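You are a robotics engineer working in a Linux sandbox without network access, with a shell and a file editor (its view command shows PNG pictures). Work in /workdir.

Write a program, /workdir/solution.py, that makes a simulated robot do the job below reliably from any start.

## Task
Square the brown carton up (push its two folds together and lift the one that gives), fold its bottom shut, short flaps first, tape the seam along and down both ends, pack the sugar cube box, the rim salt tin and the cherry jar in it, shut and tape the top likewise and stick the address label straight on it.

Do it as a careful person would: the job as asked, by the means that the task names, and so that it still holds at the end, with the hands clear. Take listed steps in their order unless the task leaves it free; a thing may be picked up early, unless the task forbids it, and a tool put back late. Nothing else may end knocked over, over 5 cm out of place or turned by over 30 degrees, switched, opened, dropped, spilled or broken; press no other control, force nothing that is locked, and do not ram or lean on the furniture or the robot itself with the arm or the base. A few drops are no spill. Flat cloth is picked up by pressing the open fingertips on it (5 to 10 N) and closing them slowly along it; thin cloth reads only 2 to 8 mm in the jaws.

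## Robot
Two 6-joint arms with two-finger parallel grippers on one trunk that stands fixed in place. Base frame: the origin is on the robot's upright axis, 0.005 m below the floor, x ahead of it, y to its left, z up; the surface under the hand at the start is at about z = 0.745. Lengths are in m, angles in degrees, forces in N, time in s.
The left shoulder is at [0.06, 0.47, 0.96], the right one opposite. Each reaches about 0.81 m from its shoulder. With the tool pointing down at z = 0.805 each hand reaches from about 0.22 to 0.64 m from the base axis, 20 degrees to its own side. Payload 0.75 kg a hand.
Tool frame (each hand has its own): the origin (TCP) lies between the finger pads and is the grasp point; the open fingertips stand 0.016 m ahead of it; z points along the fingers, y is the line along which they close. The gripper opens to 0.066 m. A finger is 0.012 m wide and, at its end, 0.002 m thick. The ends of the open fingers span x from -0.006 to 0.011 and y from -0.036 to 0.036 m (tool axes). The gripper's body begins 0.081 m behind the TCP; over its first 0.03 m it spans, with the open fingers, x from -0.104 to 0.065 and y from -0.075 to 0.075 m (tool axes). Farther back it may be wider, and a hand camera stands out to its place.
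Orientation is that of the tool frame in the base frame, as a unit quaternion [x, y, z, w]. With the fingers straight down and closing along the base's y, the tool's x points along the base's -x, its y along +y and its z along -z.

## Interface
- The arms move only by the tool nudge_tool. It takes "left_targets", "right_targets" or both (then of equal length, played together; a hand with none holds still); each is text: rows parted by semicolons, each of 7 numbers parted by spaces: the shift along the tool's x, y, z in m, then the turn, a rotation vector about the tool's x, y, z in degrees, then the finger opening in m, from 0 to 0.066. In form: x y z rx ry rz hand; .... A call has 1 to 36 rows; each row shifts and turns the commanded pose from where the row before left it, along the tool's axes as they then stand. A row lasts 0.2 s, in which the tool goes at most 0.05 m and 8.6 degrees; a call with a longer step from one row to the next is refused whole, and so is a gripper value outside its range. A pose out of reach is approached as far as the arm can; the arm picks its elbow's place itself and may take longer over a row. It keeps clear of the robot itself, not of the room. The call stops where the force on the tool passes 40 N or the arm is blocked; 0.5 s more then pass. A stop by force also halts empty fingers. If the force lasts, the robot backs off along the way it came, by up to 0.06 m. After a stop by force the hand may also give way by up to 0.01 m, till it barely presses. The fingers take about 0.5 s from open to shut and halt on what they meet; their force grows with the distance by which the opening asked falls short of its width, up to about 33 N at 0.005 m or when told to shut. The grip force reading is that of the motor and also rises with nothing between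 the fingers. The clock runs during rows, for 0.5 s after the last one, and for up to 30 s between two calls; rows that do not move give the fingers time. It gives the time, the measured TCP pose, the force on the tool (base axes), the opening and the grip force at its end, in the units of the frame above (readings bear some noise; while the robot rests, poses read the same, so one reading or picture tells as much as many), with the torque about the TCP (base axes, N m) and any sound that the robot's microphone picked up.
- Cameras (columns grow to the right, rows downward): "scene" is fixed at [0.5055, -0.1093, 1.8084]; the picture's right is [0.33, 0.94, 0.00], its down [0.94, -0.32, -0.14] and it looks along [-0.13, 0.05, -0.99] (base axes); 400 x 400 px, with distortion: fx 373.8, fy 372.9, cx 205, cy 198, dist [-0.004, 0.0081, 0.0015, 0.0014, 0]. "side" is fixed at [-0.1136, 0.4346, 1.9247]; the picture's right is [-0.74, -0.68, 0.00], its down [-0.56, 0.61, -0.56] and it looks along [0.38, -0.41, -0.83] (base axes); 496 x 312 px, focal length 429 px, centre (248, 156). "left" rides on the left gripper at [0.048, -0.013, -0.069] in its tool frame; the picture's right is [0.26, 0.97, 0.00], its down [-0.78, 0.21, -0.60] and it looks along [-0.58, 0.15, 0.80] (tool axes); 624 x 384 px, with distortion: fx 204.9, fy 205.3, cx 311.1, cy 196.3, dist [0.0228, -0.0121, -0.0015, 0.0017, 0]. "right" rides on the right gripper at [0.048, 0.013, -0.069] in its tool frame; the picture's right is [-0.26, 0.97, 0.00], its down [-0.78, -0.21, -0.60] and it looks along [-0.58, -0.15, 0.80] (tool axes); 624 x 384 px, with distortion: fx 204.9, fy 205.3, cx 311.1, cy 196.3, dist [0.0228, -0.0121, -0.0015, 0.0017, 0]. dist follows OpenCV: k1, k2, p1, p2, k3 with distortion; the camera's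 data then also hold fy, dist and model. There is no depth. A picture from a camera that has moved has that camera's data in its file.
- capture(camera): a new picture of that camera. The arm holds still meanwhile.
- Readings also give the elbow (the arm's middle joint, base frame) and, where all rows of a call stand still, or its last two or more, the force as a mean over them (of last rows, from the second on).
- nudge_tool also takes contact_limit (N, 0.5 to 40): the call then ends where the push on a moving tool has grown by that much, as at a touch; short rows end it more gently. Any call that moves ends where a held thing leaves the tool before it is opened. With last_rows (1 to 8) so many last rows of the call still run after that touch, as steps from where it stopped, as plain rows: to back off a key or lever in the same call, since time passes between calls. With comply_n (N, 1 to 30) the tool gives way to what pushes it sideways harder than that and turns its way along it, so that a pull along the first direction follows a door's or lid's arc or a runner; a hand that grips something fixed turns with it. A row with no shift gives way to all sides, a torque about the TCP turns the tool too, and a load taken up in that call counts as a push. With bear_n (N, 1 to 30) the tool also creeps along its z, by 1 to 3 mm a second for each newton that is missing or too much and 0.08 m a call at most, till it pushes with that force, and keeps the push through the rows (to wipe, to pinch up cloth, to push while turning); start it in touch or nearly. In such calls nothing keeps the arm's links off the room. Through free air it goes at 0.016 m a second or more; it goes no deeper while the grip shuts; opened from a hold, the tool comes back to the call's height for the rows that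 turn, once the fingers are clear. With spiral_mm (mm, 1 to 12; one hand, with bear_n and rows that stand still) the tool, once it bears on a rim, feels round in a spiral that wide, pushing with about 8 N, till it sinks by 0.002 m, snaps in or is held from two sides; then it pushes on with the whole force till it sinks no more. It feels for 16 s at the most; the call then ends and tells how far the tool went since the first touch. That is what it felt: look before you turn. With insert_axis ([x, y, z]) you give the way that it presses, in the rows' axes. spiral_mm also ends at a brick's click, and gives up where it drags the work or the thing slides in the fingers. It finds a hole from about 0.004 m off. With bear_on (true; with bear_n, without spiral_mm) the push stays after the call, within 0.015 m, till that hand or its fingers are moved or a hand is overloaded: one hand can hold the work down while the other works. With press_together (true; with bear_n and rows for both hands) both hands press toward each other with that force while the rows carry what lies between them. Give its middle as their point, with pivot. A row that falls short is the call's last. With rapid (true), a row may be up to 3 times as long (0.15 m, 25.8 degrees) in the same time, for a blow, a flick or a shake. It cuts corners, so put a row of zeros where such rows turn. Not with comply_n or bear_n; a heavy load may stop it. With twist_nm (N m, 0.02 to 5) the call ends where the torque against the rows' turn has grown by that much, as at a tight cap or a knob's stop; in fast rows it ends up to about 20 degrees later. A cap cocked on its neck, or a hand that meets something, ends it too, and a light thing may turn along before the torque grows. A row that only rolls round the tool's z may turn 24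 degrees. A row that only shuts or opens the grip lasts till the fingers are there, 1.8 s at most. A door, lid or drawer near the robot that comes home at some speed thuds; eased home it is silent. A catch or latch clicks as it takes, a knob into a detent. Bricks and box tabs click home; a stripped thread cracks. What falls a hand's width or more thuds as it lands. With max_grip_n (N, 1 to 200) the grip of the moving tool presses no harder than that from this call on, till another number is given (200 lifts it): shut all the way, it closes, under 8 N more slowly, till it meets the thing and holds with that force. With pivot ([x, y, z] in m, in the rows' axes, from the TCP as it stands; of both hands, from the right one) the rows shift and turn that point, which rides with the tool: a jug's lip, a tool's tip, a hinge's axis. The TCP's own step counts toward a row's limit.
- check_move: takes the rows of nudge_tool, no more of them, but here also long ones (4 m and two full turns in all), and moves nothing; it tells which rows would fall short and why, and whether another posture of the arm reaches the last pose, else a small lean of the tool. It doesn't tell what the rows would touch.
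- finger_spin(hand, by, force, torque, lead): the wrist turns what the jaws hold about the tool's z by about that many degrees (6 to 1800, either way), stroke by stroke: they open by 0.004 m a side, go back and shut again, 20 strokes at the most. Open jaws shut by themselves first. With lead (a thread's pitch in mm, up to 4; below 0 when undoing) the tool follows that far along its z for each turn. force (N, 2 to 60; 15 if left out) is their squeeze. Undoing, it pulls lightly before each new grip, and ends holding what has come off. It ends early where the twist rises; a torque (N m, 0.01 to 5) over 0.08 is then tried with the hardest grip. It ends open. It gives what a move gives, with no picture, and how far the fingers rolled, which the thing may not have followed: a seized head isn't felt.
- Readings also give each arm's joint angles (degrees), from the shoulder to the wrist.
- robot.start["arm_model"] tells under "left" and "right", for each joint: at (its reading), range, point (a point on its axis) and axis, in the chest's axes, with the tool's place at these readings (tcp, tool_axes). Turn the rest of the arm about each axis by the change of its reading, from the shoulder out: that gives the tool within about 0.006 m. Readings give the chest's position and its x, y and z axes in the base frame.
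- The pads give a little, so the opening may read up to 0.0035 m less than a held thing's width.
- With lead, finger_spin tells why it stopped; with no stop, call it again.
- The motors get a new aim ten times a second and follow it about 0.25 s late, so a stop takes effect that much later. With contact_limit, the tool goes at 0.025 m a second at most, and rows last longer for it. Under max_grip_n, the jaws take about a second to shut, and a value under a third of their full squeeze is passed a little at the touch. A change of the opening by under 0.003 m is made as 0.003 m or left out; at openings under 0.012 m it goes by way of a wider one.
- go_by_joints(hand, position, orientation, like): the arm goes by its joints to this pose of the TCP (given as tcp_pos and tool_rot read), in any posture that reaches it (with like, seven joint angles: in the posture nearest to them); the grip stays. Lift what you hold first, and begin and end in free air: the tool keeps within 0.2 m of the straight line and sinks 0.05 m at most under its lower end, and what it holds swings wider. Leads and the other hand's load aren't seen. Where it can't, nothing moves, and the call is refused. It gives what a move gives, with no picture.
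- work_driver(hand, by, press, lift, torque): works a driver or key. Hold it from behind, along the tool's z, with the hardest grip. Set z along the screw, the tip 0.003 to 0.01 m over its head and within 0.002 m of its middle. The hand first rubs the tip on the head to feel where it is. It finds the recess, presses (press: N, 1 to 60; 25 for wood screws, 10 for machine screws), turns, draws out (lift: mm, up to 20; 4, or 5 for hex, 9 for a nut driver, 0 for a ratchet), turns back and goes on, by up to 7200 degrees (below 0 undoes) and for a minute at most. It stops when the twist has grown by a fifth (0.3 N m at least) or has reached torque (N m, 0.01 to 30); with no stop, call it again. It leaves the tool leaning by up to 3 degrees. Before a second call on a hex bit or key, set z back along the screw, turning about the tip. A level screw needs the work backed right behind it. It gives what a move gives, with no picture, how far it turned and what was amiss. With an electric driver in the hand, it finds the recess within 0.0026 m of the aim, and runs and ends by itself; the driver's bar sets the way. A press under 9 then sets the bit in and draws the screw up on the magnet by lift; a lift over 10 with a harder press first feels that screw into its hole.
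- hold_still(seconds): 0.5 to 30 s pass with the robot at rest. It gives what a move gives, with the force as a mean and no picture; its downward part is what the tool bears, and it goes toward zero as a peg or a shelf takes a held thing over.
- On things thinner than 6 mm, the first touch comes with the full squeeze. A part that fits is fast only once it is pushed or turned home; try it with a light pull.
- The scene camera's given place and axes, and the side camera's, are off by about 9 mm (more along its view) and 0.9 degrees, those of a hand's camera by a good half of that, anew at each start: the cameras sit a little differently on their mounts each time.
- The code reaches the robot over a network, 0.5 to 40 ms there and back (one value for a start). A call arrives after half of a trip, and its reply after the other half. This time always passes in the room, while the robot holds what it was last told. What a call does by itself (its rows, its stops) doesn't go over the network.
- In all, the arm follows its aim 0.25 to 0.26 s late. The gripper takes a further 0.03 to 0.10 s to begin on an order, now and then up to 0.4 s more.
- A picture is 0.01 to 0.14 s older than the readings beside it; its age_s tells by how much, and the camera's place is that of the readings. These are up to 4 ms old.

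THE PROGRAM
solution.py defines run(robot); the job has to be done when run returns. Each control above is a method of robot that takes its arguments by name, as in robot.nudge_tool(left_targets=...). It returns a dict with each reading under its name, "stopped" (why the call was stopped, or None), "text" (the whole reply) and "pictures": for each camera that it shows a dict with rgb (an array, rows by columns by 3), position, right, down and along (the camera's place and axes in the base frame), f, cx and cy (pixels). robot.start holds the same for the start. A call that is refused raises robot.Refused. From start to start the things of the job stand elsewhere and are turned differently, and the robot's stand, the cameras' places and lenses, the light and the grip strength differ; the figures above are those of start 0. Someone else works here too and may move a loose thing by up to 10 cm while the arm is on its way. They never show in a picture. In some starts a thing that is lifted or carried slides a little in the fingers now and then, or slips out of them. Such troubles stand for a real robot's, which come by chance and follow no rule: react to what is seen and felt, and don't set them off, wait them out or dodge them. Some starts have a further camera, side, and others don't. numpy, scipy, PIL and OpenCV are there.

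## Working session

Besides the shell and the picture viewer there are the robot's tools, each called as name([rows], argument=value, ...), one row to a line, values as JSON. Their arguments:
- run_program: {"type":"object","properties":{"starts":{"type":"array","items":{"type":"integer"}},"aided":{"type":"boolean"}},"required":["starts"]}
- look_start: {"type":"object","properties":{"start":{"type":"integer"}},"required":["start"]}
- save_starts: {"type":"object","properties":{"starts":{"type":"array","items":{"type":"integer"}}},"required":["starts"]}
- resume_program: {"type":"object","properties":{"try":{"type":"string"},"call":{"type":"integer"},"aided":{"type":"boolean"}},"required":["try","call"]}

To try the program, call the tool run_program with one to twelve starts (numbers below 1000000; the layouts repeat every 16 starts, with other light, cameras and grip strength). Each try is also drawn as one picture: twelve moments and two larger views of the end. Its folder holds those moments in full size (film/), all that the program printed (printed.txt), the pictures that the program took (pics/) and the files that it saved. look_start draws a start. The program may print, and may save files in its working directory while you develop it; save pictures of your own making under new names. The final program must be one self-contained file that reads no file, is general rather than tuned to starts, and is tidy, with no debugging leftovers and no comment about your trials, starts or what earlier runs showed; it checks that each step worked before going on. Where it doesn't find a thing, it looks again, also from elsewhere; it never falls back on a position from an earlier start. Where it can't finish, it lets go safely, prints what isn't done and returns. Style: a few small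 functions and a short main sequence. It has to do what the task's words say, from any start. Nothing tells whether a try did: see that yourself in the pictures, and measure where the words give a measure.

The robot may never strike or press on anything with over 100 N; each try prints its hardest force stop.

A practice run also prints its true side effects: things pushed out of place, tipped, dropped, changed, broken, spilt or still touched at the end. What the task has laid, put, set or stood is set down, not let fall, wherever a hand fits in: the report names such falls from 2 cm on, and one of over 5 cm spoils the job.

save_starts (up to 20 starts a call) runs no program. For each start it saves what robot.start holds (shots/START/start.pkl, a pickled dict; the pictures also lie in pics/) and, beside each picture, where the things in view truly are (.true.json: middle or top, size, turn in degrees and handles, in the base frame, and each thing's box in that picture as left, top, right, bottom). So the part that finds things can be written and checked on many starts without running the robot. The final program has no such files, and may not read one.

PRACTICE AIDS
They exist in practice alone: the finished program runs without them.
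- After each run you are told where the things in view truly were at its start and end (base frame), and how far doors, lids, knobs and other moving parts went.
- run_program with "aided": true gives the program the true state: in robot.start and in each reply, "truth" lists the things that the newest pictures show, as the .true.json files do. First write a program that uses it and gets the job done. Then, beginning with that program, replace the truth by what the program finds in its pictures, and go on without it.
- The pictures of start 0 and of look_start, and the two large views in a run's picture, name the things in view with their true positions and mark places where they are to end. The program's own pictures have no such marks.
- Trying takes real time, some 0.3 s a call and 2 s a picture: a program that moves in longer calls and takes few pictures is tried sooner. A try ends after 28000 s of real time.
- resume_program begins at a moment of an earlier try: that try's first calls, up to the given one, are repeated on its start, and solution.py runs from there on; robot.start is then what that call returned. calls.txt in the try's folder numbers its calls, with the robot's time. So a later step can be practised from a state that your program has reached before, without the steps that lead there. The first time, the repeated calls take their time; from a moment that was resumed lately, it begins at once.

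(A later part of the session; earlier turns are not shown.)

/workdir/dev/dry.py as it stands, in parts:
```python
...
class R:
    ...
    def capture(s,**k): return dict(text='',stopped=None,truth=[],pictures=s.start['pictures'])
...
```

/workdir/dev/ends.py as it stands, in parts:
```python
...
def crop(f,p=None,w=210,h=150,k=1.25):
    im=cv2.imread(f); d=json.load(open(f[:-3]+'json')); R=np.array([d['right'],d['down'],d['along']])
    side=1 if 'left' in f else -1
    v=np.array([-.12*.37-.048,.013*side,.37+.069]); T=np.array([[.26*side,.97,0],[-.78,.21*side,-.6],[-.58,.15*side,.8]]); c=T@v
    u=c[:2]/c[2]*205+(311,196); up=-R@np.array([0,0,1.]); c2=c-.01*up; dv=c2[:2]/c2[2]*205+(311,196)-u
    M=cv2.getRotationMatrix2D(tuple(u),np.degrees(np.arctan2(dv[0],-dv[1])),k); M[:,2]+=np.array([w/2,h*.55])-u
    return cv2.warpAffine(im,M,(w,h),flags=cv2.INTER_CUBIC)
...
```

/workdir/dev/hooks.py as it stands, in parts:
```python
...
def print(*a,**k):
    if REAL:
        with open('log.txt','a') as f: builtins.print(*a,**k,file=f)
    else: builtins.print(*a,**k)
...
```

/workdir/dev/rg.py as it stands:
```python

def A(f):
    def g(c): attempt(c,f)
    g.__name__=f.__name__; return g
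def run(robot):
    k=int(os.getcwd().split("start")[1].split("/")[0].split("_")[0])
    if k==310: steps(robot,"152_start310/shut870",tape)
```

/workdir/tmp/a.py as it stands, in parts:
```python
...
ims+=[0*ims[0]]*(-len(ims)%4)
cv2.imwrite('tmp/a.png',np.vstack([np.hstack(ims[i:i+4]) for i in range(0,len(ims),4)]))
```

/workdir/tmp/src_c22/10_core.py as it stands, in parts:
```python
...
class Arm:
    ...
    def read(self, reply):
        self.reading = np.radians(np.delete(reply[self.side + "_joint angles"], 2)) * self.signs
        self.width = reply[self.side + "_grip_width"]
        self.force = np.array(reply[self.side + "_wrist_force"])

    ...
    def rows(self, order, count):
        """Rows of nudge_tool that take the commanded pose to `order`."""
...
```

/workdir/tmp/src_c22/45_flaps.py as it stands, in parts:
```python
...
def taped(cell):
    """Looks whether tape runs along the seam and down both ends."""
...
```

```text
truly, parts that move: brown carton back wall turns from 90 (shut) to 0 (open) degrees: 178 at the start, 45 to 178 on the way, 88.4 at the end; brown carton back bottom flap turns from 90 (shut) to 0 (open) degrees: 0 at the start, -0.4 to 90.3 on the way, 90 at the end; brown carton back top flap turns from 90 (shut) to 0 (open) degrees: 0 at the start, -0.4 to 90.3 on the way, 90.1 at the end; brown carton left wall turns from 90 (shut) to 0 (open) degrees: 2 at the start, 2 to 135 on the way, 91.6 at the end; brown carton right bottom flap turns from 90 (shut) to 0 (open) degrees: -0 at the start, -0 to 109.3 on the way, 89.7 at the end; brown carton front bottom flap turns from 90 (shut) to 0 (open) degrees: 0 at the start, -0.2 to 90.3 on the way, 90 at the end; brown carton front top flap turns from 90 (shut) to 0 (open) degrees: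 0 at the start, -1 to 90.3 on the way, 90.1 at the end; brown carton left bottom flap turns from 90 (shut) to 0 (open) degrees: 0 at the start, 0 to 103.1 on the way, 89.7 at the end

start 329: the program ran to its end; ended at 1539 s after 793 calls; force stops 0; side effects: none; picture: runs/158_start329/film.png
truly, at the start (base frame, m): brown carton middle [0.3, -0.178, 0.75], turned -92.0 degrees; sugar cube box middle [0.401, 0.027, 0.765], turned -36.0 degrees; brown carton inside top [0.25, -0.176, 0.836], turned -92.0 degrees; rim salt tin middle [0.373, 0.239, 0.765], turned 69.0 degrees; cherry jar middle [0.399, 0.152, 0.778], turned 45.0 degrees; address label middle [0.538, 0.048, 0.823], turned -91.0 degrees; label feeder middle [0.564, 0.047, 0.785], turned -91.0 degrees; brown carton left wall middle [0.301, -0.143, 0.757], turned to 2.0 degrees (shut 90.0, open 0.0); brown carton left top flap middle [0.396, -0.145, 0.757], turned to 0.0 degrees (shut 90.0, open 0.0); brown carton left bottom flap middle [0.206, -0.14, 0.757], turned to 0.0 degrees (shut 90.0, open 0.0); brown carton front top flap middle [0.398, -0.181, 0.75], turned to 0.0 degrees (shut 90.0, open 0.0); brown carton front bottom flap middle [0.201, -0.175, 0.75], turned to 0.0 degrees (shut 90.0, open 0.0); brown carton back wall middle [0.295, -0.348, 0.76], turned to 178.0 degrees (shut 90.0, open 0.0); brown carton back top flap middle [0.394, -0.35, 0.76], turned to 0.0 degrees (shut 90.0, open 0.0); brown carton back bottom flap middle [0.196, -0.345, 0.76], turned to 0.0 degrees (shut 90.0, open 0.0); brown carton right wall middle [0.294, -0.383, 0.753], turned to 2.0 degrees (shut 90.0, open 0.0)
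truly, at the end (base frame, m): brown carton middle [0.493, -0.121, 0.805], turned -47.0 degrees; sugar cube box middle [0.428, -0.179, 0.772], turned 133.0 degrees; brown carton inside top [0.43, -0.18, 0.756], turned -47.0 degrees; rim salt tin middle [0.372, -0.118, 0.772], turned 24.0 degrees; cherry jar middle [0.486, -0.241, 0.785], turned -62.0 degrees; address label middle [0.452, -0.144, 0.863], turned -136.0 degrees; brown carton back top flap middle [0.394, -0.206, 0.861], turned to 90.1 degrees (shut 90.0, open 0.0); brown carton right top flap middle [0.482, -0.235, 0.857], turned to 89.9 degrees (shut 90.0, open 0.0); red tape gun middle [0.364, -0.638, 0.777], turned -11.0 degrees; brown carton back wall middle [0.363, -0.236, 0.805], turned to 88.4 degrees (shut 90.0, open 0.0); brown carton right wall middle [0.511, -0.268, 0.805], turned to 91.6 degrees (shut 90.0, open 0.0)
truly, parts that move: brown carton left wall turns from 90 (shut) to 0 (open) degrees: 2 at the start, 2 to 135 on the way, 91.6 at the end; brown carton left top flap turns from 90 (shut) to 0 (open) degrees: 0 at the start, 0 to 110.3 on the way, 89.9 at the end; brown carton left bottom flap turns from 90 (shut) to 0 (open) degrees: 0 at the start, 0 to 107.4 on the way, 89.7 at the end; brown carton front top flap turns from 90 (shut) to 0 (open) degrees: 0 at the start, -0.6 to 90.3 on the way, 90.1 at the end; brown carton front bottom flap turns from 90 (shut) to 0 (open) degrees: 0 at the start, -0.1 to 90.3 on the way, 90 at the end; brown carton back wall turns from 90 (shut) to 0 (open) degrees: 178 at the start, 45 to 178 on the way, 88.4 at the end; brown carton back top flap turns from 90 (shut) to 0 (open) degrees: 0 at the start, -0.2 to 90.3 on the way, 90.1 at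 the end; brown carton back bottom flap turns from 90 (shut) to 0 (open) degrees: 0 at the start, 0 to 90.3 on the way, 90 at the end

start 330: the program ran to its end; ended at 601 s after 330 calls; force stops 0; side effects: gift gun on the floor; picture: runs/158_start330/film.png
truly, at the start (base frame, m): brown carton middle [0.347, -0.19, 0.74], turned -73.0 degrees; sugar cube box middle [0.305, 0.133, 0.755], turned -98.0 degrees; brown carton inside top [0.299, -0.205, 0.827], turned -73.0 degrees; rim salt tin middle [0.331, 0.02, 0.755], turned -123.0 degrees; cherry jar middle [0.392, 0.211, 0.768], turned -133.0 degrees; address label middle [0.485, 0.03, 0.814], turned -85.0 degrees; label feeder middle [0.511, 0.032, 0.776], turned -85.0 degrees; brown carton back top flap middle [0.491, -0.323, 0.75], turned to 0.0 degrees (shut 90.0, open 0.0); brown carton back wall middle [0.397, -0.353, 0.75], turned to 178.0 degrees (shut 90.0, open 0.0); brown carton front top flap middle [0.441, -0.161, 0.74], turned to 0.0 degrees (shut 90.0, open 0.0); brown carton left top flap middle [0.427, -0.129, 0.747], turned to 0.0 degrees (shut 90.0, open 0.0); brown carton left wall middle [0.336, -0.157, 0.747], turned to 2.0 degrees (shut 90.0, open 0.0); brown carton back bottom flap middle [0.303, -0.382, 0.75], turned to 0.0 degrees (shut 90.0, open 0.0); brown carton front bottom flap middle [0.252, -0.22, 0.74], turned to 0.0 degrees (shut 90.0, open 0.0); brown carton left bottom flap middle [0.245, -0.185, 0.747], turned to 0.0 degrees (shut 90.0, open 0.0); leaflet middle [0.79, -0.325, 0.871], turned -83.0 degrees
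truly, at the end (base frame, m): brown carton middle [0.333, -0.248, 0.88], turned -44.0 degrees; sugar cube box middle [0.305, 0.133, 0.755], turned -98.0 degrees; brown carton inside top [0.394, -0.186, 0.93], turned -44.0 degrees; rim salt tin middle [0.331, 0.02, 0.755], turned -123.0 degrees; cherry jar middle [0.392, 0.211, 0.768], turned -133.0 degrees; address label middle [0.485, 0.03, 0.814], turned -85.0 degrees; brown carton right bottom flap middle [0.447, -0.239, 0.932], turned to 90.0 degrees (shut 90.0, open 0.0); brown carton front bottom flap middle [0.363, -0.217, 0.935], turned to 90.2 degrees (shut 90.0, open 0.0); brown carton right wall middle [0.479, -0.268, 0.88], turned to 92.1 degrees (shut 90.0, open 0.0); brown carton back bottom flap middle [0.42, -0.15, 0.935], turned to 90.3 degrees (shut 90.0, open 0.0)
truly, parts that move: brown carton back top flap turns from 90 (shut) to 0 (open) degrees: 0 at the start, -0.1 to 1.3 on the way, 0.9 at the end; brown carton back wall turns from 90 (shut) to 0 (open) degrees: 178 at the start, 45 to 178 on the way, 87.9 at the end; brown carton front top flap turns from 90 (shut) to 0 (open) degrees: 0 at the start, 0 to 2.3 on the way, 1.4 at the end; brown carton left top flap turns from 90 (shut) to 0 (open) degrees: 0 at the start, 0 to 0 on the way, 0 at the end; brown carton left wall turns from 90 (shut) to 0 (open) degrees: 2 at the start, 2 to 135 on the way, 92.1 at the end; brown carton back bottom flap turns from 90 (shut) to 0 (open) degrees: 0 at the start, 0 to 90.3 on the way, 90.3 at the end; brown carton front bottom flap turns from 90 (shut) to 0 (open) degrees: 0 at the start, -0.3 to 90.3 on the way, 90.2 at the end; brown carton left bottom flap turns from 90 (shut) to 0 (open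) degrees: 0 at the start, 0 to 104.3 on the way, 90 at the end
Stopped because the tape gun is not to be seen. Not done: tape the bottom, pack the goods, fold the top shut, tape the top, stick the label on, put the tape gun back.

start 331: the program ran to its end; ended at 1471 s after 762 calls; force stops 0; side effects: none; picture: runs/158_start331/film.png
truly, at the start (base frame, m): brown carton middle [0.422, -0.202, 0.746], turned -116.0 degrees; sugar cube box middle [0.411, 0.032, 0.761], turned 36.0 degrees; brown carton inside top [0.377, -0.18, 0.832], turned -116.0 degrees; rim salt tin middle [0.476, 0.147, 0.761], turned 161.0 degrees; cherry jar middle [0.373, 0.178, 0.774], turned -94.0 degrees; address label middle [0.576, 0.119, 0.819], turned -118.0 degrees; brown carton left bottom flap middle [0.352, -0.129, 0.752], turned to 0.0 degrees (shut 90.0, open 0.0); brown carton left wall middle [0.437, -0.17, 0.752], turned to 2.0 degrees (shut 90.0, open 0.0); brown carton front bottom flap middle [0.333, -0.159, 0.746], turned to 0.0 degrees (shut 90.0, open 0.0); brown carton left top flap middle [0.523, -0.211, 0.752], turned to 0.0 degrees (shut 90.0, open 0.0); brown carton back bottom flap middle [0.26, -0.313, 0.755], turned to 0.0 degrees (shut 90.0, open 0.0); brown carton back wall middle [0.349, -0.355, 0.755], turned to 178.0 degrees (shut 90.0, open 0.0); brown carton front top flap middle [0.511, -0.244, 0.746], turned to 0.0 degrees (shut 90.0, open 0.0); label feeder middle [0.599, 0.107, 0.781], turned -118.0 degrees; brown carton right bottom flap middle [0.248, -0.346, 0.749], turned to -0.0 degrees (shut 90.0, open 0.0); brown carton right wall middle [0.334, -0.387, 0.749], turned to 2.0 degrees (shut 90.0, open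 0.0)
truly, at the end (base frame, m): brown carton middle [0.49, -0.119, 0.801], turned -47.0 degrees; sugar cube box middle [0.428, -0.184, 0.768], turned -46.0 degrees; brown carton inside top [0.426, -0.178, 0.752], turned -47.0 degrees; rim salt tin middle [0.37, -0.123, 0.768], turned -94.0 degrees; address label middle [0.447, -0.141, 0.859], turned -136.0 degrees; brown carton back top flap middle [0.391, -0.204, 0.857], turned to 90.1 degrees (shut 90.0, open 0.0); red tape gun middle [0.322, -0.631, 0.773], turned 2.0 degrees; brown carton right top flap middle [0.479, -0.233, 0.853], turned to 89.9 degrees (shut 90.0, open 0.0); brown carton back wall middle [0.36, -0.233, 0.801], turned to 88.3 degrees (shut 90.0, open 0.0)
truly, parts that move: brown carton left bottom flap turns from 90 (shut) to 0 (open) degrees: 0 at the start, 0 to 106.6 on the way, 89.7 at the end; brown carton left wall turns from 90 (shut) to 0 (open) degrees: 2 at the start, 2 to 135 on the way, 91.7 at the end; brown carton front bottom flap turns from 90 (shut) to 0 (open) degrees: 0 at the start, 0 to 90.3 on the way, 90 at the end; brown carton left top flap turns from 90 (shut) to 0 (open) degrees: 0 at the start, 0 to 105.5 on the way, 89.9 at the end; brown carton back bottom flap turns from 90 (shut) to 0 (open) degrees: 0 at the start, 0 to 90.3 on the way, 90 at the end; brown carton back wall turns from 90 (shut) to 0 (open) degrees: 178 at the start, 45 to 178 on the way, 88.3 at the end; brown carton front top flap turns from 90 (shut) to 0 (open) degrees: 0 at the start, -0.5 to 90.3 on the way, 90.2 at the end; brown carton right bottom flap turns from 90 (shut) to 0 (open) degrees: -0 at the start, -0 to 108.8 on the way, 89.7 at the end

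start 332: the program ran to its end; ended at 1499 s after 760 calls; force stops 0; side effects: none; picture: runs/158_start332/film.png
truly, at the start (base frame, m): brown carton middle [0.382, -0.264, 0.747], turned -102.0 degrees; sugar cube box middle [0.381, 0.129, 0.763], turned -148.0 degrees; brown carton inside top [0.334, -0.254, 0.834], turned -102.0 degrees; rim salt tin middle [0.513, 0.12, 0.763], turned 7.0 degrees; cherry jar middle [0.453, 0.032, 0.776], turned 77.0 degrees; address label middle [0.54, -0.016, 0.821], turned -102.0 degrees; brown carton back top flap middle [0.445, -0.451, 0.757], turned to 0.0 degrees (shut 90.0, open 0.0); brown carton back wall middle [0.348, -0.431, 0.757], turned to 178.0 degrees (shut 90.0, open 0.0); brown carton front top flap middle [0.479, -0.284, 0.747], turned to 0.0 degrees (shut 90.0, open 0.0); brown carton left top flap middle [0.482, -0.249, 0.754], turned to 0.0 degrees (shut 90.0, open 0.0); brown carton left wall middle [0.389, -0.23, 0.754], turned to 2.0 degrees (shut 90.0, open 0.0); brown carton back bottom flap middle [0.251, -0.411, 0.757], turned to 0.0 degrees (shut 90.0, open 0.0); brown carton front bottom flap middle [0.285, -0.244, 0.747], turned to 0.0 degrees (shut 90.0, open 0.0); label feeder middle [0.566, -0.021, 0.783], turned -102.0 degrees; brown carton left bottom flap middle [0.296, -0.211, 0.754], turned to 0.0 degrees (shut 90.0, open 0.0); leaflet middle [0.736, -0.424, 0.878], turned -102.0 degrees
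truly, at the end (base frame, m): brown carton middle [0.429, -0.145, 0.803], turned -48.0 degrees; sugar cube box middle [0.368, -0.2, 0.77], turned 133.0 degrees; brown carton inside top [0.365, -0.203, 0.754], turned -48.0 degrees; rim salt tin middle [0.314, -0.139, 0.77], turned -153.0 degrees; cherry jar middle [0.427, -0.267, 0.783], turned 24.0 degrees; address label middle [0.384, -0.167, 0.861], turned -137.0 degrees; brown carton right top flap middle [0.418, -0.258, 0.855], turned to 89.8 degrees (shut 90.0, open 0.0); brown carton back top flap middle [0.33, -0.229, 0.859], turned to 90.1 degrees (shut 90.0, open 0.0); brown carton right wall middle [0.446, -0.291, 0.803], turned to 91.7 degrees (shut 90.0, open 0.0); brown carton back wall middle [0.298, -0.258, 0.803], turned to 88.3 degrees (shut 90.0, open 0.0); brown carton front top flap middle [0.398, -0.174, 0.859], turned to 90.1 degrees (shut 90.0, open 0.0)
truly, parts that move: brown carton back top flap turns from 90 (shut) to 0 (open) degrees: 0 at the start, -0.7 to 90.3 on the way, 90.1 at the end; brown carton back wall turns from 90 (shut) to 0 (open) degrees: 178 at the start, 45 to 178 on the way, 88.3 at the end; brown carton front top flap turns from 90 (shut) to 0 (open) degrees: 0 at the start, -0.6 to 90.3 on the way, 90.1 at the end; brown carton left top flap turns from 90 (shut) to 0 (open) degrees: 0 at the start, 0 to 104 on the way, 89.8 at the end; brown carton left wall turns from 90 (shut) to 0 (open) degrees: 2 at the start, 2 to 135 on the way, 91.7 at the end; brown carton back bottom flap turns from 90 (shut) to 0 (open) degrees: 0 at the start, -0.2 to 90.3 on the way, 90 at the end; brown carton front bottom flap turns from 90 (shut) to 0 (open) degrees: 0 at the start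, -0.3 to 90.3 on the way, 90 at the end; brown carton left bottom flap turns from 90 (shut) to 0 (open) degrees: 0 at the start, 0 to 106.7 on the way, 89.7 at the end

start 333: the program ran to its end; ended at 1468 s after 748 calls; force stops 0; side effects: none; picture: runs/158_start333/film.png
truly, at the start (base frame, m): brown carton middle [0.393, -0.155, 0.751], turned -94.0 degrees; sugar cube box middle [0.305, 0.096, 0.766], turned -94.0 degrees; brown carton inside top [0.344, -0.152, 0.838], turned -94.0 degrees; rim salt tin middle [0.392, 0.019, 0.766], turned 4.0 degrees; cherry jar middle [0.341, 0.19, 0.779], turned -159.0 degrees; address label middle [0.516, 0.112, 0.824], turned -94.0 degrees; label feeder middle [0.542, 0.111, 0.787], turned -94.0 degrees; brown carton left bottom flap middle [0.301, -0.114, 0.758], turned to 0.0 degrees (shut 90.0, open 0.0); brown carton front bottom flap middle [0.295, -0.148, 0.751], turned to 0.0 degrees (shut 90.0, open 0.0); brown carton left wall middle [0.395, -0.12, 0.758], turned to 2.0 degrees (shut 90.0, open 0.0); brown carton back bottom flap middle [0.283, -0.318, 0.761], turned to 0.0 degrees (shut 90.0, open 0.0); brown carton back wall middle [0.382, -0.325, 0.761], turned to 178.0 degrees (shut 90.0, open 0.0); brown carton left top flap middle [0.49, -0.126, 0.758], turned to 0.0 degrees (shut 90.0, open 0.0); brown carton front top flap middle [0.492, -0.162, 0.751], turned to 0.0 degrees (shut 90.0, open 0.0); brown carton back top flap middle [0.48, -0.331, 0.761], turned to 0.0 degrees (shut 90.0, open 0.0)
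truly, at the end (base frame, m): brown carton middle [0.491, -0.118, 0.806], turned -47.0 degrees; sugar cube box middle [0.43, -0.175, 0.773], turned -47.0 degrees; brown carton inside top [0.428, -0.177, 0.757], turned -47.0 degrees; rim salt tin middle [0.374, -0.116, 0.773], turned 147.0 degrees; cherry jar middle [0.483, -0.231, 0.786], turned 156.0 degrees; address label middle [0.451, -0.136, 0.864], turned -135.0 degrees; brown carton back top flap middle [0.392, -0.203, 0.862], turned to 90.1 degrees (shut 90.0, open 0.0); brown carton right top flap middle [0.481, -0.232, 0.858], turned to 90.0 degrees (shut 90.0, open 0.0); red tape gun middle [0.381, -0.592, 0.778], turned 5.0 degrees; brown carton back wall middle [0.361, -0.233, 0.806], turned to 88.2 degrees (shut 90.0, open 0.0); brown carton right wall middle [0.509, -0.264, 0.806], turned to 91.8 degrees (shut 90.0, open 0.0)
truly, parts that move: brown carton left bottom flap turns from 90 (shut) to 0 (open) degrees: 0 at the start, 0 to 104.5 on the way, 89.7 at the end; brown carton front bottom flap turns from 90 (shut) to 0 (open) degrees: 0 at the start, -0.2 to 90.3 on the way, 90 at the end; brown carton left wall turns from 90 (shut) to 0 (open) degrees: 2 at the start, 2 to 135 on the way, 91.8 at the end; brown carton back bottom flap turns from 90 (shut) to 0 (open) degrees: 0 at the start, -0.4 to 90.3 on the way, 90 at the end; brown carton back wall turns from 90 (shut) to 0 (open) degrees: 178 at the start, 45 to 178 on the way, 88.2 at the end; brown carton left top flap turns from 90 (shut) to 0 (open) degrees: 0 at the start, 0 to 106.8 on the way, 90 at the end; brown carton front top flap turns from 90 (shut) to 0 (open) degrees: 0 at the start, -0.7 to 90.3 on the way, 90.2 at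 the end; brown carton back top flap turns from 90 (shut) to 0 (open) degrees: 0 at the start, -0.2 to 90.3 on the way, 90.1 at the end
```

```bash
cd /workdir; for k in $(seq 322 333); do echo -n "$k: "; cat runs/158_start$k/printed.txt | tr '\n' ' '; echo; done; ls runs/158_start330/pics | tail -40 | tr '\n' ' '; echo; tail -60 runs/158_start330/calls.txt | cut -c1-150; cat dev/cl.py
```

```text
322: 
323: 
324: 
325: 
326: 
327: 
328: 
329: 
330: Stopped because the tape gun is not to be seen. Not done: tape the bottom, pack the goods, fold the top shut, tape the top, stick the label on, put the tape gun back. 
331: 
332: 
333: 
205_scene.json 205_scene.png 222_left.json 222_left.png 223_right.json 223_right.png 224_scene.json 224_scene.png 249_left.json 249_left.png 250_right.json 250_right.png 251_scene.json 251_scene.png 286_right.json 286_right.png 287_scene.json 287_scene.png 293_right.json 293_right.png 300_right.json 300_right.png 305_right.json 305_right.png 318_right.json 318_right.png 322_right.json 322_right.png 347_right.json 347_right.png 348_scene.json 348_scene.png 354_right.json 354_right.png 355_scene.json 355_scene.png 361_right.json 361_right.png 362_scene.json 362_scene.png 
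267 475.3 s nudge_tool
268 483.1 s nudge_tool
269 489.2 s nudge_tool
270 490.1 s nudge_tool
271 491.0 s nudge_tool
272 494.7 s nudge_tool
273 495.6 s nudge_tool
274 496.5 s nudge_tool
275 497.6 s hold_still
276 497.6 s capture
277 505.4 s nudge_tool
278 506.6 s nudge_tool
279 507.6 s hold_still
280 507.6 s capture
281 515.7 s nudge_tool
282 521.0 s nudge_tool
283 528.9 s nudge_tool
284 530.0 s nudge_tool
285 536.4 s nudge_tool
286 537.4 s nudge_tool
287 538.3 s nudge_tool
288 540.2 s nudge_tool
289 540.9 s nudge_tool
290 548.4 s nudge_tool
291 550.9 s nudge_tool
292 551.6 s go_by_joints
293 552.3 s go_by_joints
294 553.4 s nudge_tool
295 555.0 s nudge_tool
296 556.5 s nudge_tool
297 558.4 s nudge_tool
298 559.1 s nudge_tool
299 560.2 s nudge_tool
300 566.5 s nudge_tool
301 568.1 s nudge_tool
302 569.1 s hold_still
303 569.1 s capture
304 569.1 s capture
305 571.4 s nudge_tool
306 572.1 s nudge_tool
307 574.4 s nudge_tool
308 575.7 s nudge_tool
309 576.7 s hold_still
310 576.7 s capture
311 576.7 s capture
312 579.2 s nudge_tool
313 579.9 s nudge_tool
314 583.8 s nudge_tool
315 585.1 s nudge_tool
316 586.1 s hold_still
317 586.1 s capture
318 586.1 s capture
319 588.8 s nudge_tool
320 590.3 s nudge_tool
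321 591.4 s nudge_tool
322 592.3 s nudge_tool
323 593.6 s nudge_tool
324 595.2 s nudge_tool
325 596.7 s nudge_tool
326 601.0 s nudge_tool
exec(open('/workdir/dev/off.py').read())
import json
from PIL import Image
def clean(run):
    """cell calibrated from a clean run's pictures; returns cell, view(n)"""
    k=int(run.split('start')[1]); c=Cell(_R(k)); cams={m.name:m for m in c.cameras.values()}; seats={n:m.seat.copy() for n,m in cams.items()}
    def view(n,r=run,flip=0):
        f=glob.glob('/workdir/runs/%s/pics/%03d_*.png'%(r,n))[0]; name=f.split('_')[-1][:-4]; m=cams[name]; rgb=np.array(Image.open(f).convert('RGB')); v=View(m,rgb); v.rgb=rgb
        if m.arm:
            d=json.load(open(f[:-3]+'json')); P=shift(*d['position']); P[:3,:3]=Rotation.from_matrix(np.column_stack([d['right'],d['down'],d['along']])).as_matrix()
            off=m.arm.offset; m.arm.offset=np.zeros(6); lo,hi=JOINT_LOW.copy(),JOINT_HIGH.copy(); JOINT_LOW[:]-=.1; JOINT_HIGH[:]+=.1
            qs=m.arm.postures(P@inverse(seats[name])); JOINT_LOW[:],JOINT_HIGH[:]=lo,hi; m.arm.offset=off; v.reading=qs[min(flip,len(qs)-1)]; v.settle()
        return v
    ns=sorted(int(os.path.basename(f)[:-4].split('_')[0]) for f in glob.glob('/workdir/runs/%s/pics/*.png'%run))
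    vs=[view(n) for n in ns if n][:18]; flat=c.carton
    flat.spot(vs,np.array([.38,-.16,.74]),.24); flat.pose=calibrate(vs,flat.pose); c.survey=vs
    return c,view
def things_of(c):
    for name,t in c.things.items():
        x,y={"gun":(0.45,-0.58),"leaflet":(0.7,-0.25)}.get(name,(0.45,0.18)); t.spot(c.survey,np.array([x,y,c.carton.pose[2,3]]),.32)
    c.table,c.gun_home=find_table(c.survey,c.besides()),c.things['gun'].pose
def world(k,dz=0):
    W,table,arms=pickle.load(open('/workdir/tmp/w%d.pkl'%k,'rb')); c=Dry(_R(k)); c.carton.pose=W['flat']; c.table=table
    for n,t in c.things.items(): t.pose=W[n]
    for a,(o,s) in zip(c.arms,arms): a.offset=o; a.shoulder=s-dz*Z
    c.gun_home=W['gun']; return c
def room(c,motion,option,things):
    r=Rehearsal(c,things,-.02)
    try: motion(r,*option); return '%3d'%round(r.room*1e3)
    except Failed as e: return '  x' if 'room' in str(e) else '  r'
```

View /workdir/runs/158_start330/film.png

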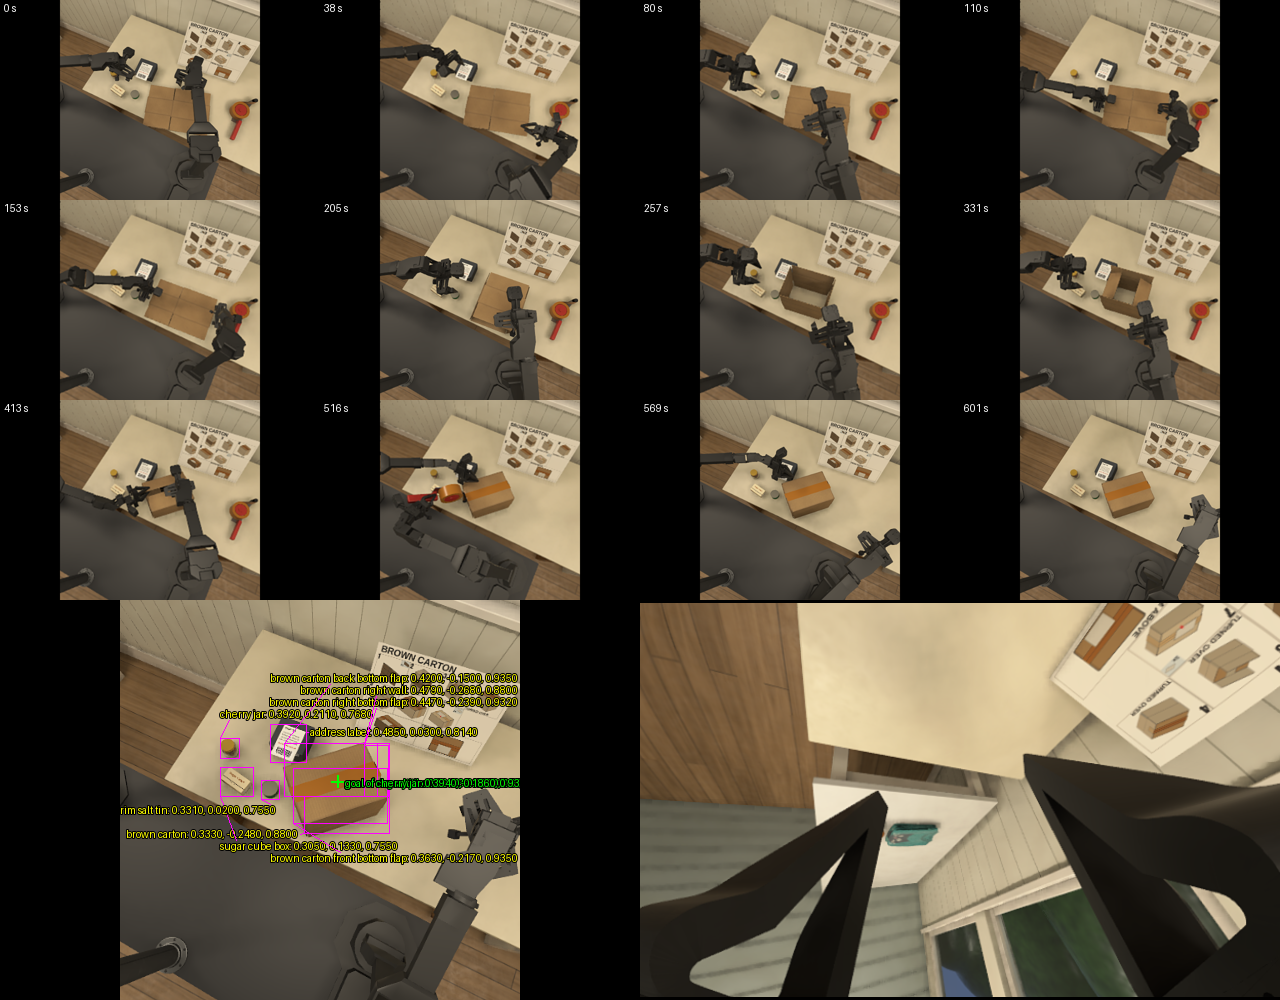

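```bash
cd /workdir && ls runs/158_start322/pics/*.png | sed 's/.*\///; s/.png//' | sort -n | tr '\n' ' ' | sed 's/_left/l/g; s/_right/r/g; s/_scene/s/g'; echo; cat runs/158_start322/pics/$(ls runs/158_start322/pics | grep right.json | sort -n | tail -1); cat m.sh b.sh
```

```text
000l 000r 000s 000_side 007l 008r 011l 012r 013s 016l 017r 021l 022r 026l 027r 031l 032r 036l 037r 041l 042r 043s 052l 053r 054s 108l 109r 110s 141l 142r 143s 160l 161r 162s 179l 180r 181s 207l 208r 209s 244r 245s 250r 257r 262r 275r 280r 305l 306r 307s 312r 340l 341r 342s 370l 371r 372s 379l 400r 418l 419r 420s 427r 444l 445r 446s 453l 474r 493r 494l 495s 502r 503l 504s 511r 528l 529r 530s 545l 546r 547s 574l 575r 576s 609r 610s 615r 621r 626r 639r 643r 666l 667r 668s 673r 678l 741l 742r 743s 749r 750s 
{"position": [0.2708, -0.5018, 1.0753], "right": [0.4529, 0.8858, 0.1013], "down": [0.3898, -0.2989, 0.871], "along": [0.8019, -0.355, -0.4806], "f": 204.9, "cx": 311.1, "cy": 196.3, "fy": 205.3, "dist": [0.0228, -0.0121, -0.0015, 0.0017, 0], "model": "radial", "age_s": 0.031}# m.sh 'RUN/pkl:step,step' ... : one resume program for several starts ([X=extra code])
cd /workdir; python3 - "$@" <<'P' > dev/rg.py
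import sys,os
print(os.environ.get('X',''))
print('def A(f):\n    def g(c): attempt(c,f)\n    g.__name__=f.__name__; return g')
print('def run(robot):\n    k=int(os.getcwd().split("start")[1].split("/")[0].split("_")[0])')
for a in sys.argv[1:]:
    p,s=a.split(':'); p=p.replace('_','_start',1); print('    if k==%s: steps(robot,"%s",%s)'%(p.split('start')[1].split('/')[0],p,s))
P
sh b.sh rg
cd /workdir; cat src/*.py dev/hooks.py dev/$1.py > solution.py; python3 -m py_compile solution.py && echo built
```

```bash
cd /workdir && python3 - <<'E'
s=open('dev/ends.py').read()
s=s[:s.index("        row=[]")]+'''        row=[]
        for f,z in ((taped[0][2],.85),(P[taped[0][0]+3][1],.9),(T[-1][2],1.0),(T[-1][3],1.0),(P[taped[-1][0]+3][1],1.0)):
            im=crop(f,w=160,h=170,k=z); cv2.putText(im,'%d #%s'%(k,os.path.basename(f)[:3]),(2,12),0,.4,(0,255,0)); row.append(im)
        rows.append(np.hstack(row))
    rows+=[0*rows[0]]*(len(rows)%2)
    cv2.imwrite('/workdir/tmp/ends.png',np.vstack([np.hstack(rows[i:i+2]) for i in range(0,len(rows),2)]))
'''
open('dev/ends.py','w').write(s)
E
python3 dev/ends.py 158 322 323 324 325 326 327 328 329 331 332 333
```

```text
(no output)
```

View /workdir/tmp/ends.png

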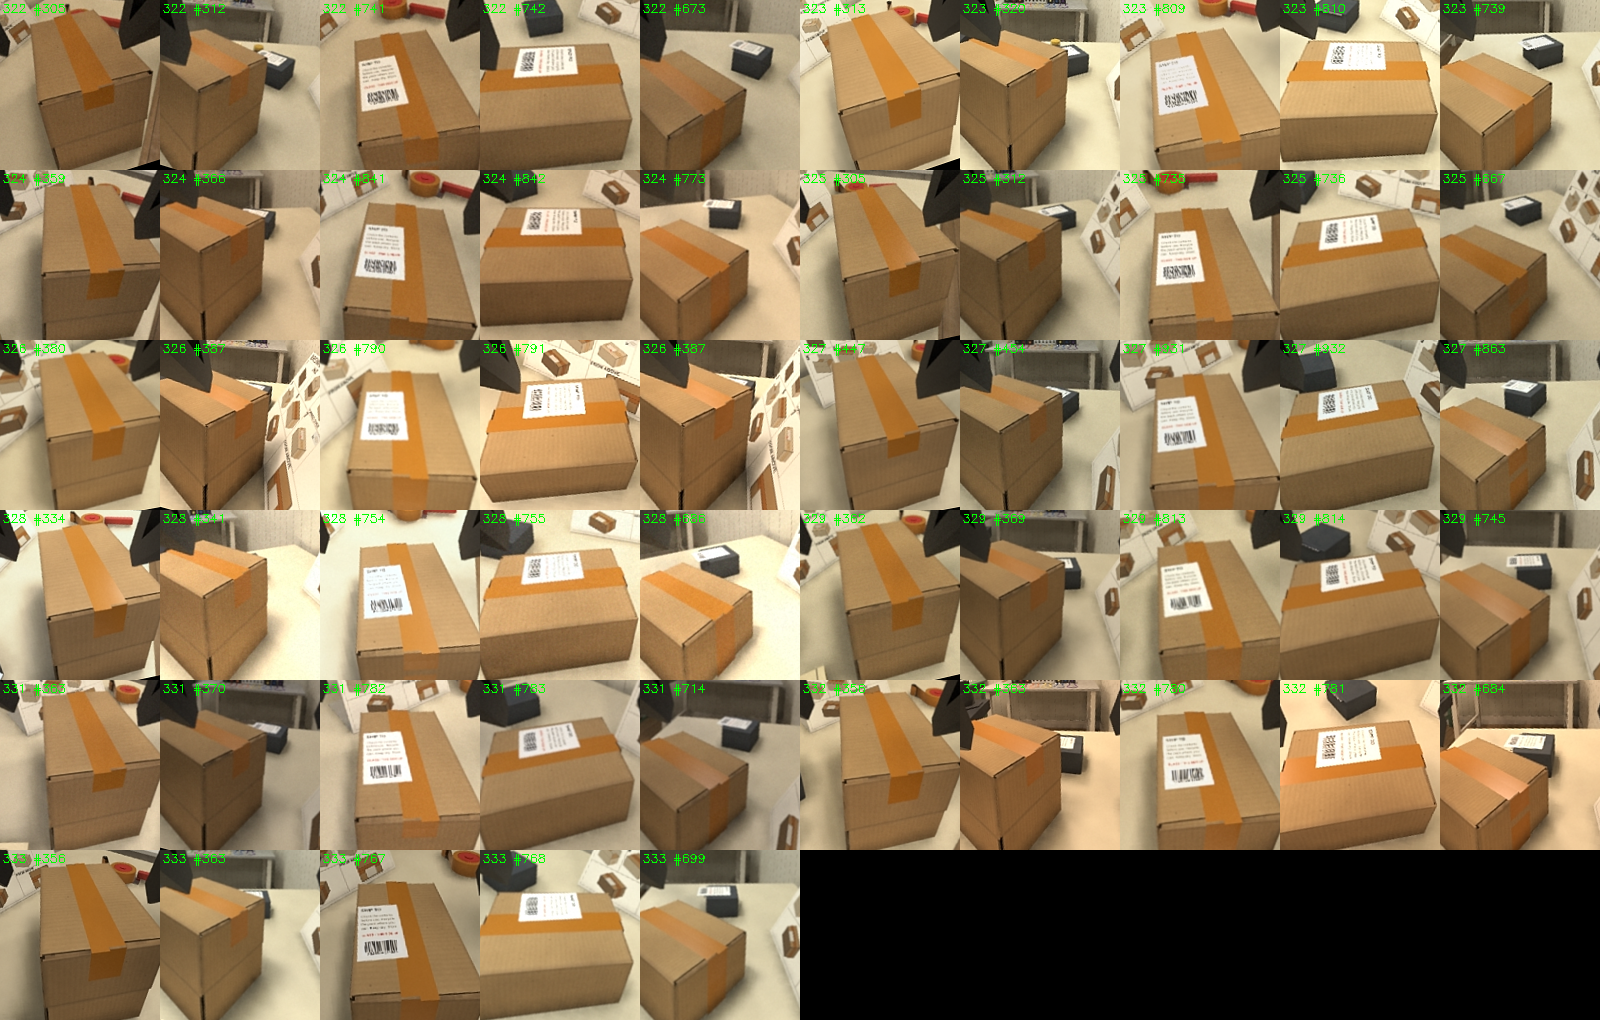

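```bash
cd /workdir; cmp solution.py <(cat src/*.py) && echo clean; ls runs/158_start326/pics/*.png | sed 's/.*\///; s/.png//' | sort -n | tail -22 | tr '\n' ' '; echo; ls runs/158_start330/ runs/158_start330/film; ls runs | tail -3
```

```text
clean
640_scene 645_right 651_right 656_right 668_right 673_right 696_right 697_scene 703_right 704_scene 715_left 716_right 717_scene 722_right 727_left 790_left 791_right 792_scene 798_right 799_scene 804_right 812_right 
runs/158_start330/:
calls.txt
film
film.png
pics
printed.txt
solution.py

runs/158_start330/film:
00_0s.png
01_38s.png
02_80s.png
03_110s.png
04_153s.png
05_205s.png
06_257s.png
07_331s.png
08_413s.png
09_516s.png
10_569s.png
11_601s.png
158_start331
158_start332
158_start333
```

```bash
cd /workdir && python3 - <<'E'
import cv2,numpy as np
d='runs/158_start326/pics/'
def g(n,h=256):
    im=cv2.imread(d+n+'.png'); im=cv2.resize(im,(int(im.shape[1]*h/im.shape[0]),h),interpolation=cv2.INTER_AREA); cv2.putText(im,n,(2,14),0,.5,(0,255,0)); return im
a=np.hstack([g(n) for n in('000_scene','697_scene','696_right','722_right')])
b=np.hstack([g(n) for n in('717_scene','799_scene','804_right','812_right')])
cv2.imwrite('tmp/a.png',np.vstack([a,b]))
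E
grep -n "" runs/158_start326/calls.txt | sed -n 635,672p | cut -d: -f2 | tr '\n' ';'
```

```text
635 1304.4 s go_by_joints;636 1305.5 s nudge_tool;637 1307.0 s nudge_tool;638 1308.4 s nudge_tool;639 1310.7 s nudge_tool;640 1311.4 s nudge_tool;641 1312.9 s nudge_tool;642 1318.0 s nudge_tool;643 1319.3 s nudge_tool;644 1320.3 s hold_still;645 1320.4 s capture;646 1320.4 s capture;647 1322.7 s nudge_tool;648 1323.4 s nudge_tool;649 1326.3 s nudge_tool;650 1327.2 s nudge_tool;651 1328.2 s hold_still;652 1328.2 s capture;653 1328.3 s capture;654 1330.1 s nudge_tool;655 1331.7 s nudge_tool;656 1334.0 s nudge_tool;657 1337.9 s nudge_tool;658 1338.8 s nudge_tool;659 1339.9 s nudge_tool;660 1344.4 s nudge_tool;661 1345.3 s nudge_tool;662 1346.6 s nudge_tool;663 1347.7 s hold_still;664 1347.7 s capture;665 1347.7 s capture;666 1347.7 s capture;667 1348.8 s nudge_tool;668 1353.3 s nudge_tool;669 1354.4 s nudge_tool;670 1355.4 s hold_still;671 1355.4 s capture;672 1357.1 s nudge_tool;
```

View /workdir/tmp/a.png

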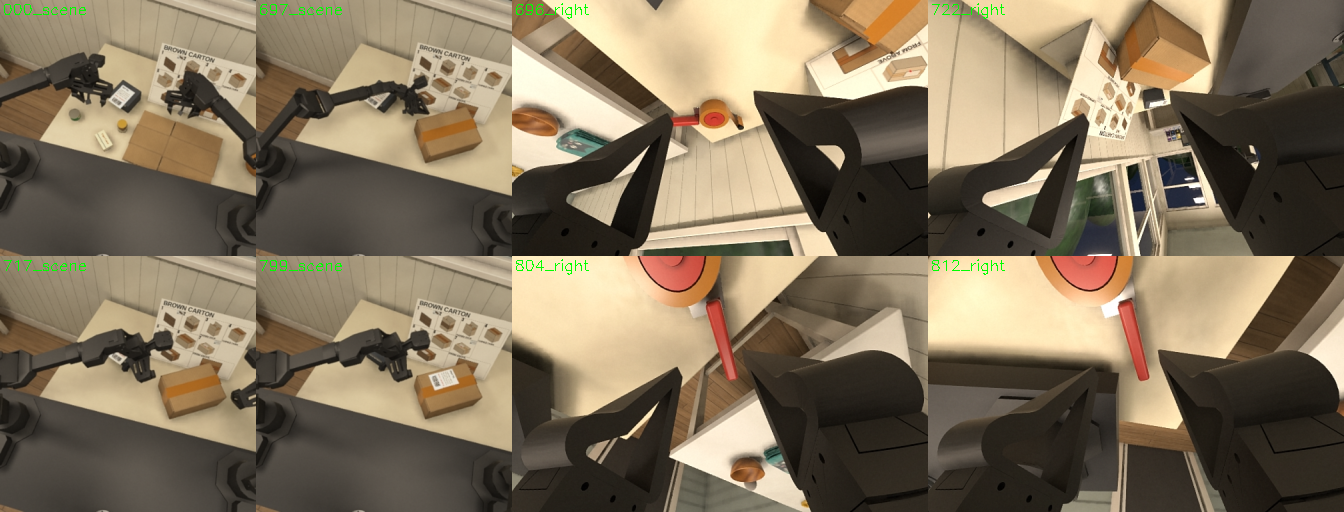

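```bash
cd /workdir && python3 - <<'E'
import cv2,numpy as np
def g(k,n):
    im=cv2.imread('runs/158_start%d/pics/%d_right.png'%(k,n))[0:330,130:470]; cv2.putText(im,'%d #%d'%(k,n),(2,14),0,.5,(0,255,0)); return im
cv2.imwrite('tmp/a.png',np.vstack([np.hstack([g(330,n) for n in(300,305,318,322)]),np.hstack([g(326,n) for n in(651,656,668,673)]),np.hstack([g(322,n) for n in(257,262,275,280)])]))
E
cat > solution.py <<'E'
import numpy as np
from scipy.spatial.transform import Rotation
np.set_printoptions(precision=1,suppress=True)
def run(robot):
    s=robot.start; print([l for l in s['text'].split('\n') if not l.startswith(('left','chest'))])
    R=Rotation.from_quat(s['right_tool_rot']).as_matrix(); p=np.array(s['right_tcp_pos'])
    for cam in('right','scene'):
        o=robot.capture(camera=cam)
        for t in o['truth']:
            if 'gun' in t['name']: print(cam,t['centre'],'centre',(np.array(t['centre'])-p)@R*1e3,'handle',(np.array(t['handles'][0])-p)@R*1e3)
E
grep -h "slipped" runs/1[3-5]*/log.txt | cut -c1-170 | sort | uniq -c
```

```text
      1 F the tape gun has slipped in the fingers
      5 FAILED something has slipped out of the fingers ['pack_one', 'pack', 'move_away', 'perform', 'remove', 'h', 'move_good', 'move', 'move', 'play', 'play', 'require']
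      4 FAILED something has slipped out of the fingers ['pack_one', 'pack', 'perform', 'h', 'move_good', 'move', 'move', 'play', 'play', 'require']
      1 FAILED something has slipped out of the fingers ['tape', 'perform', 'run_tape', 'enter', 'descend', 'rise', 'play', 'play', 'require']
      1 FAILED something has slipped out of the fingers ['tape', 'put_back', 'descend', 'play', 'play', 'require']
      2 FAILED something has slipped out of the fingers ['tape', 'take_gun', 'move', 'move', 'play', 'play', 'require']
      2 FAILED the tape gun has slipped in the fingers ['second', 'h', 'check_gun', 'require']
      1 FAILED the tape gun has slipped in the fingers ['tape', 'perform', 'run_tape', 'h', 'check_gun', 'require']
      1 FAILED the tape gun has slipped in the fingers ['tape', 'take_gun', 'h', 'check_gun', 'require']
```

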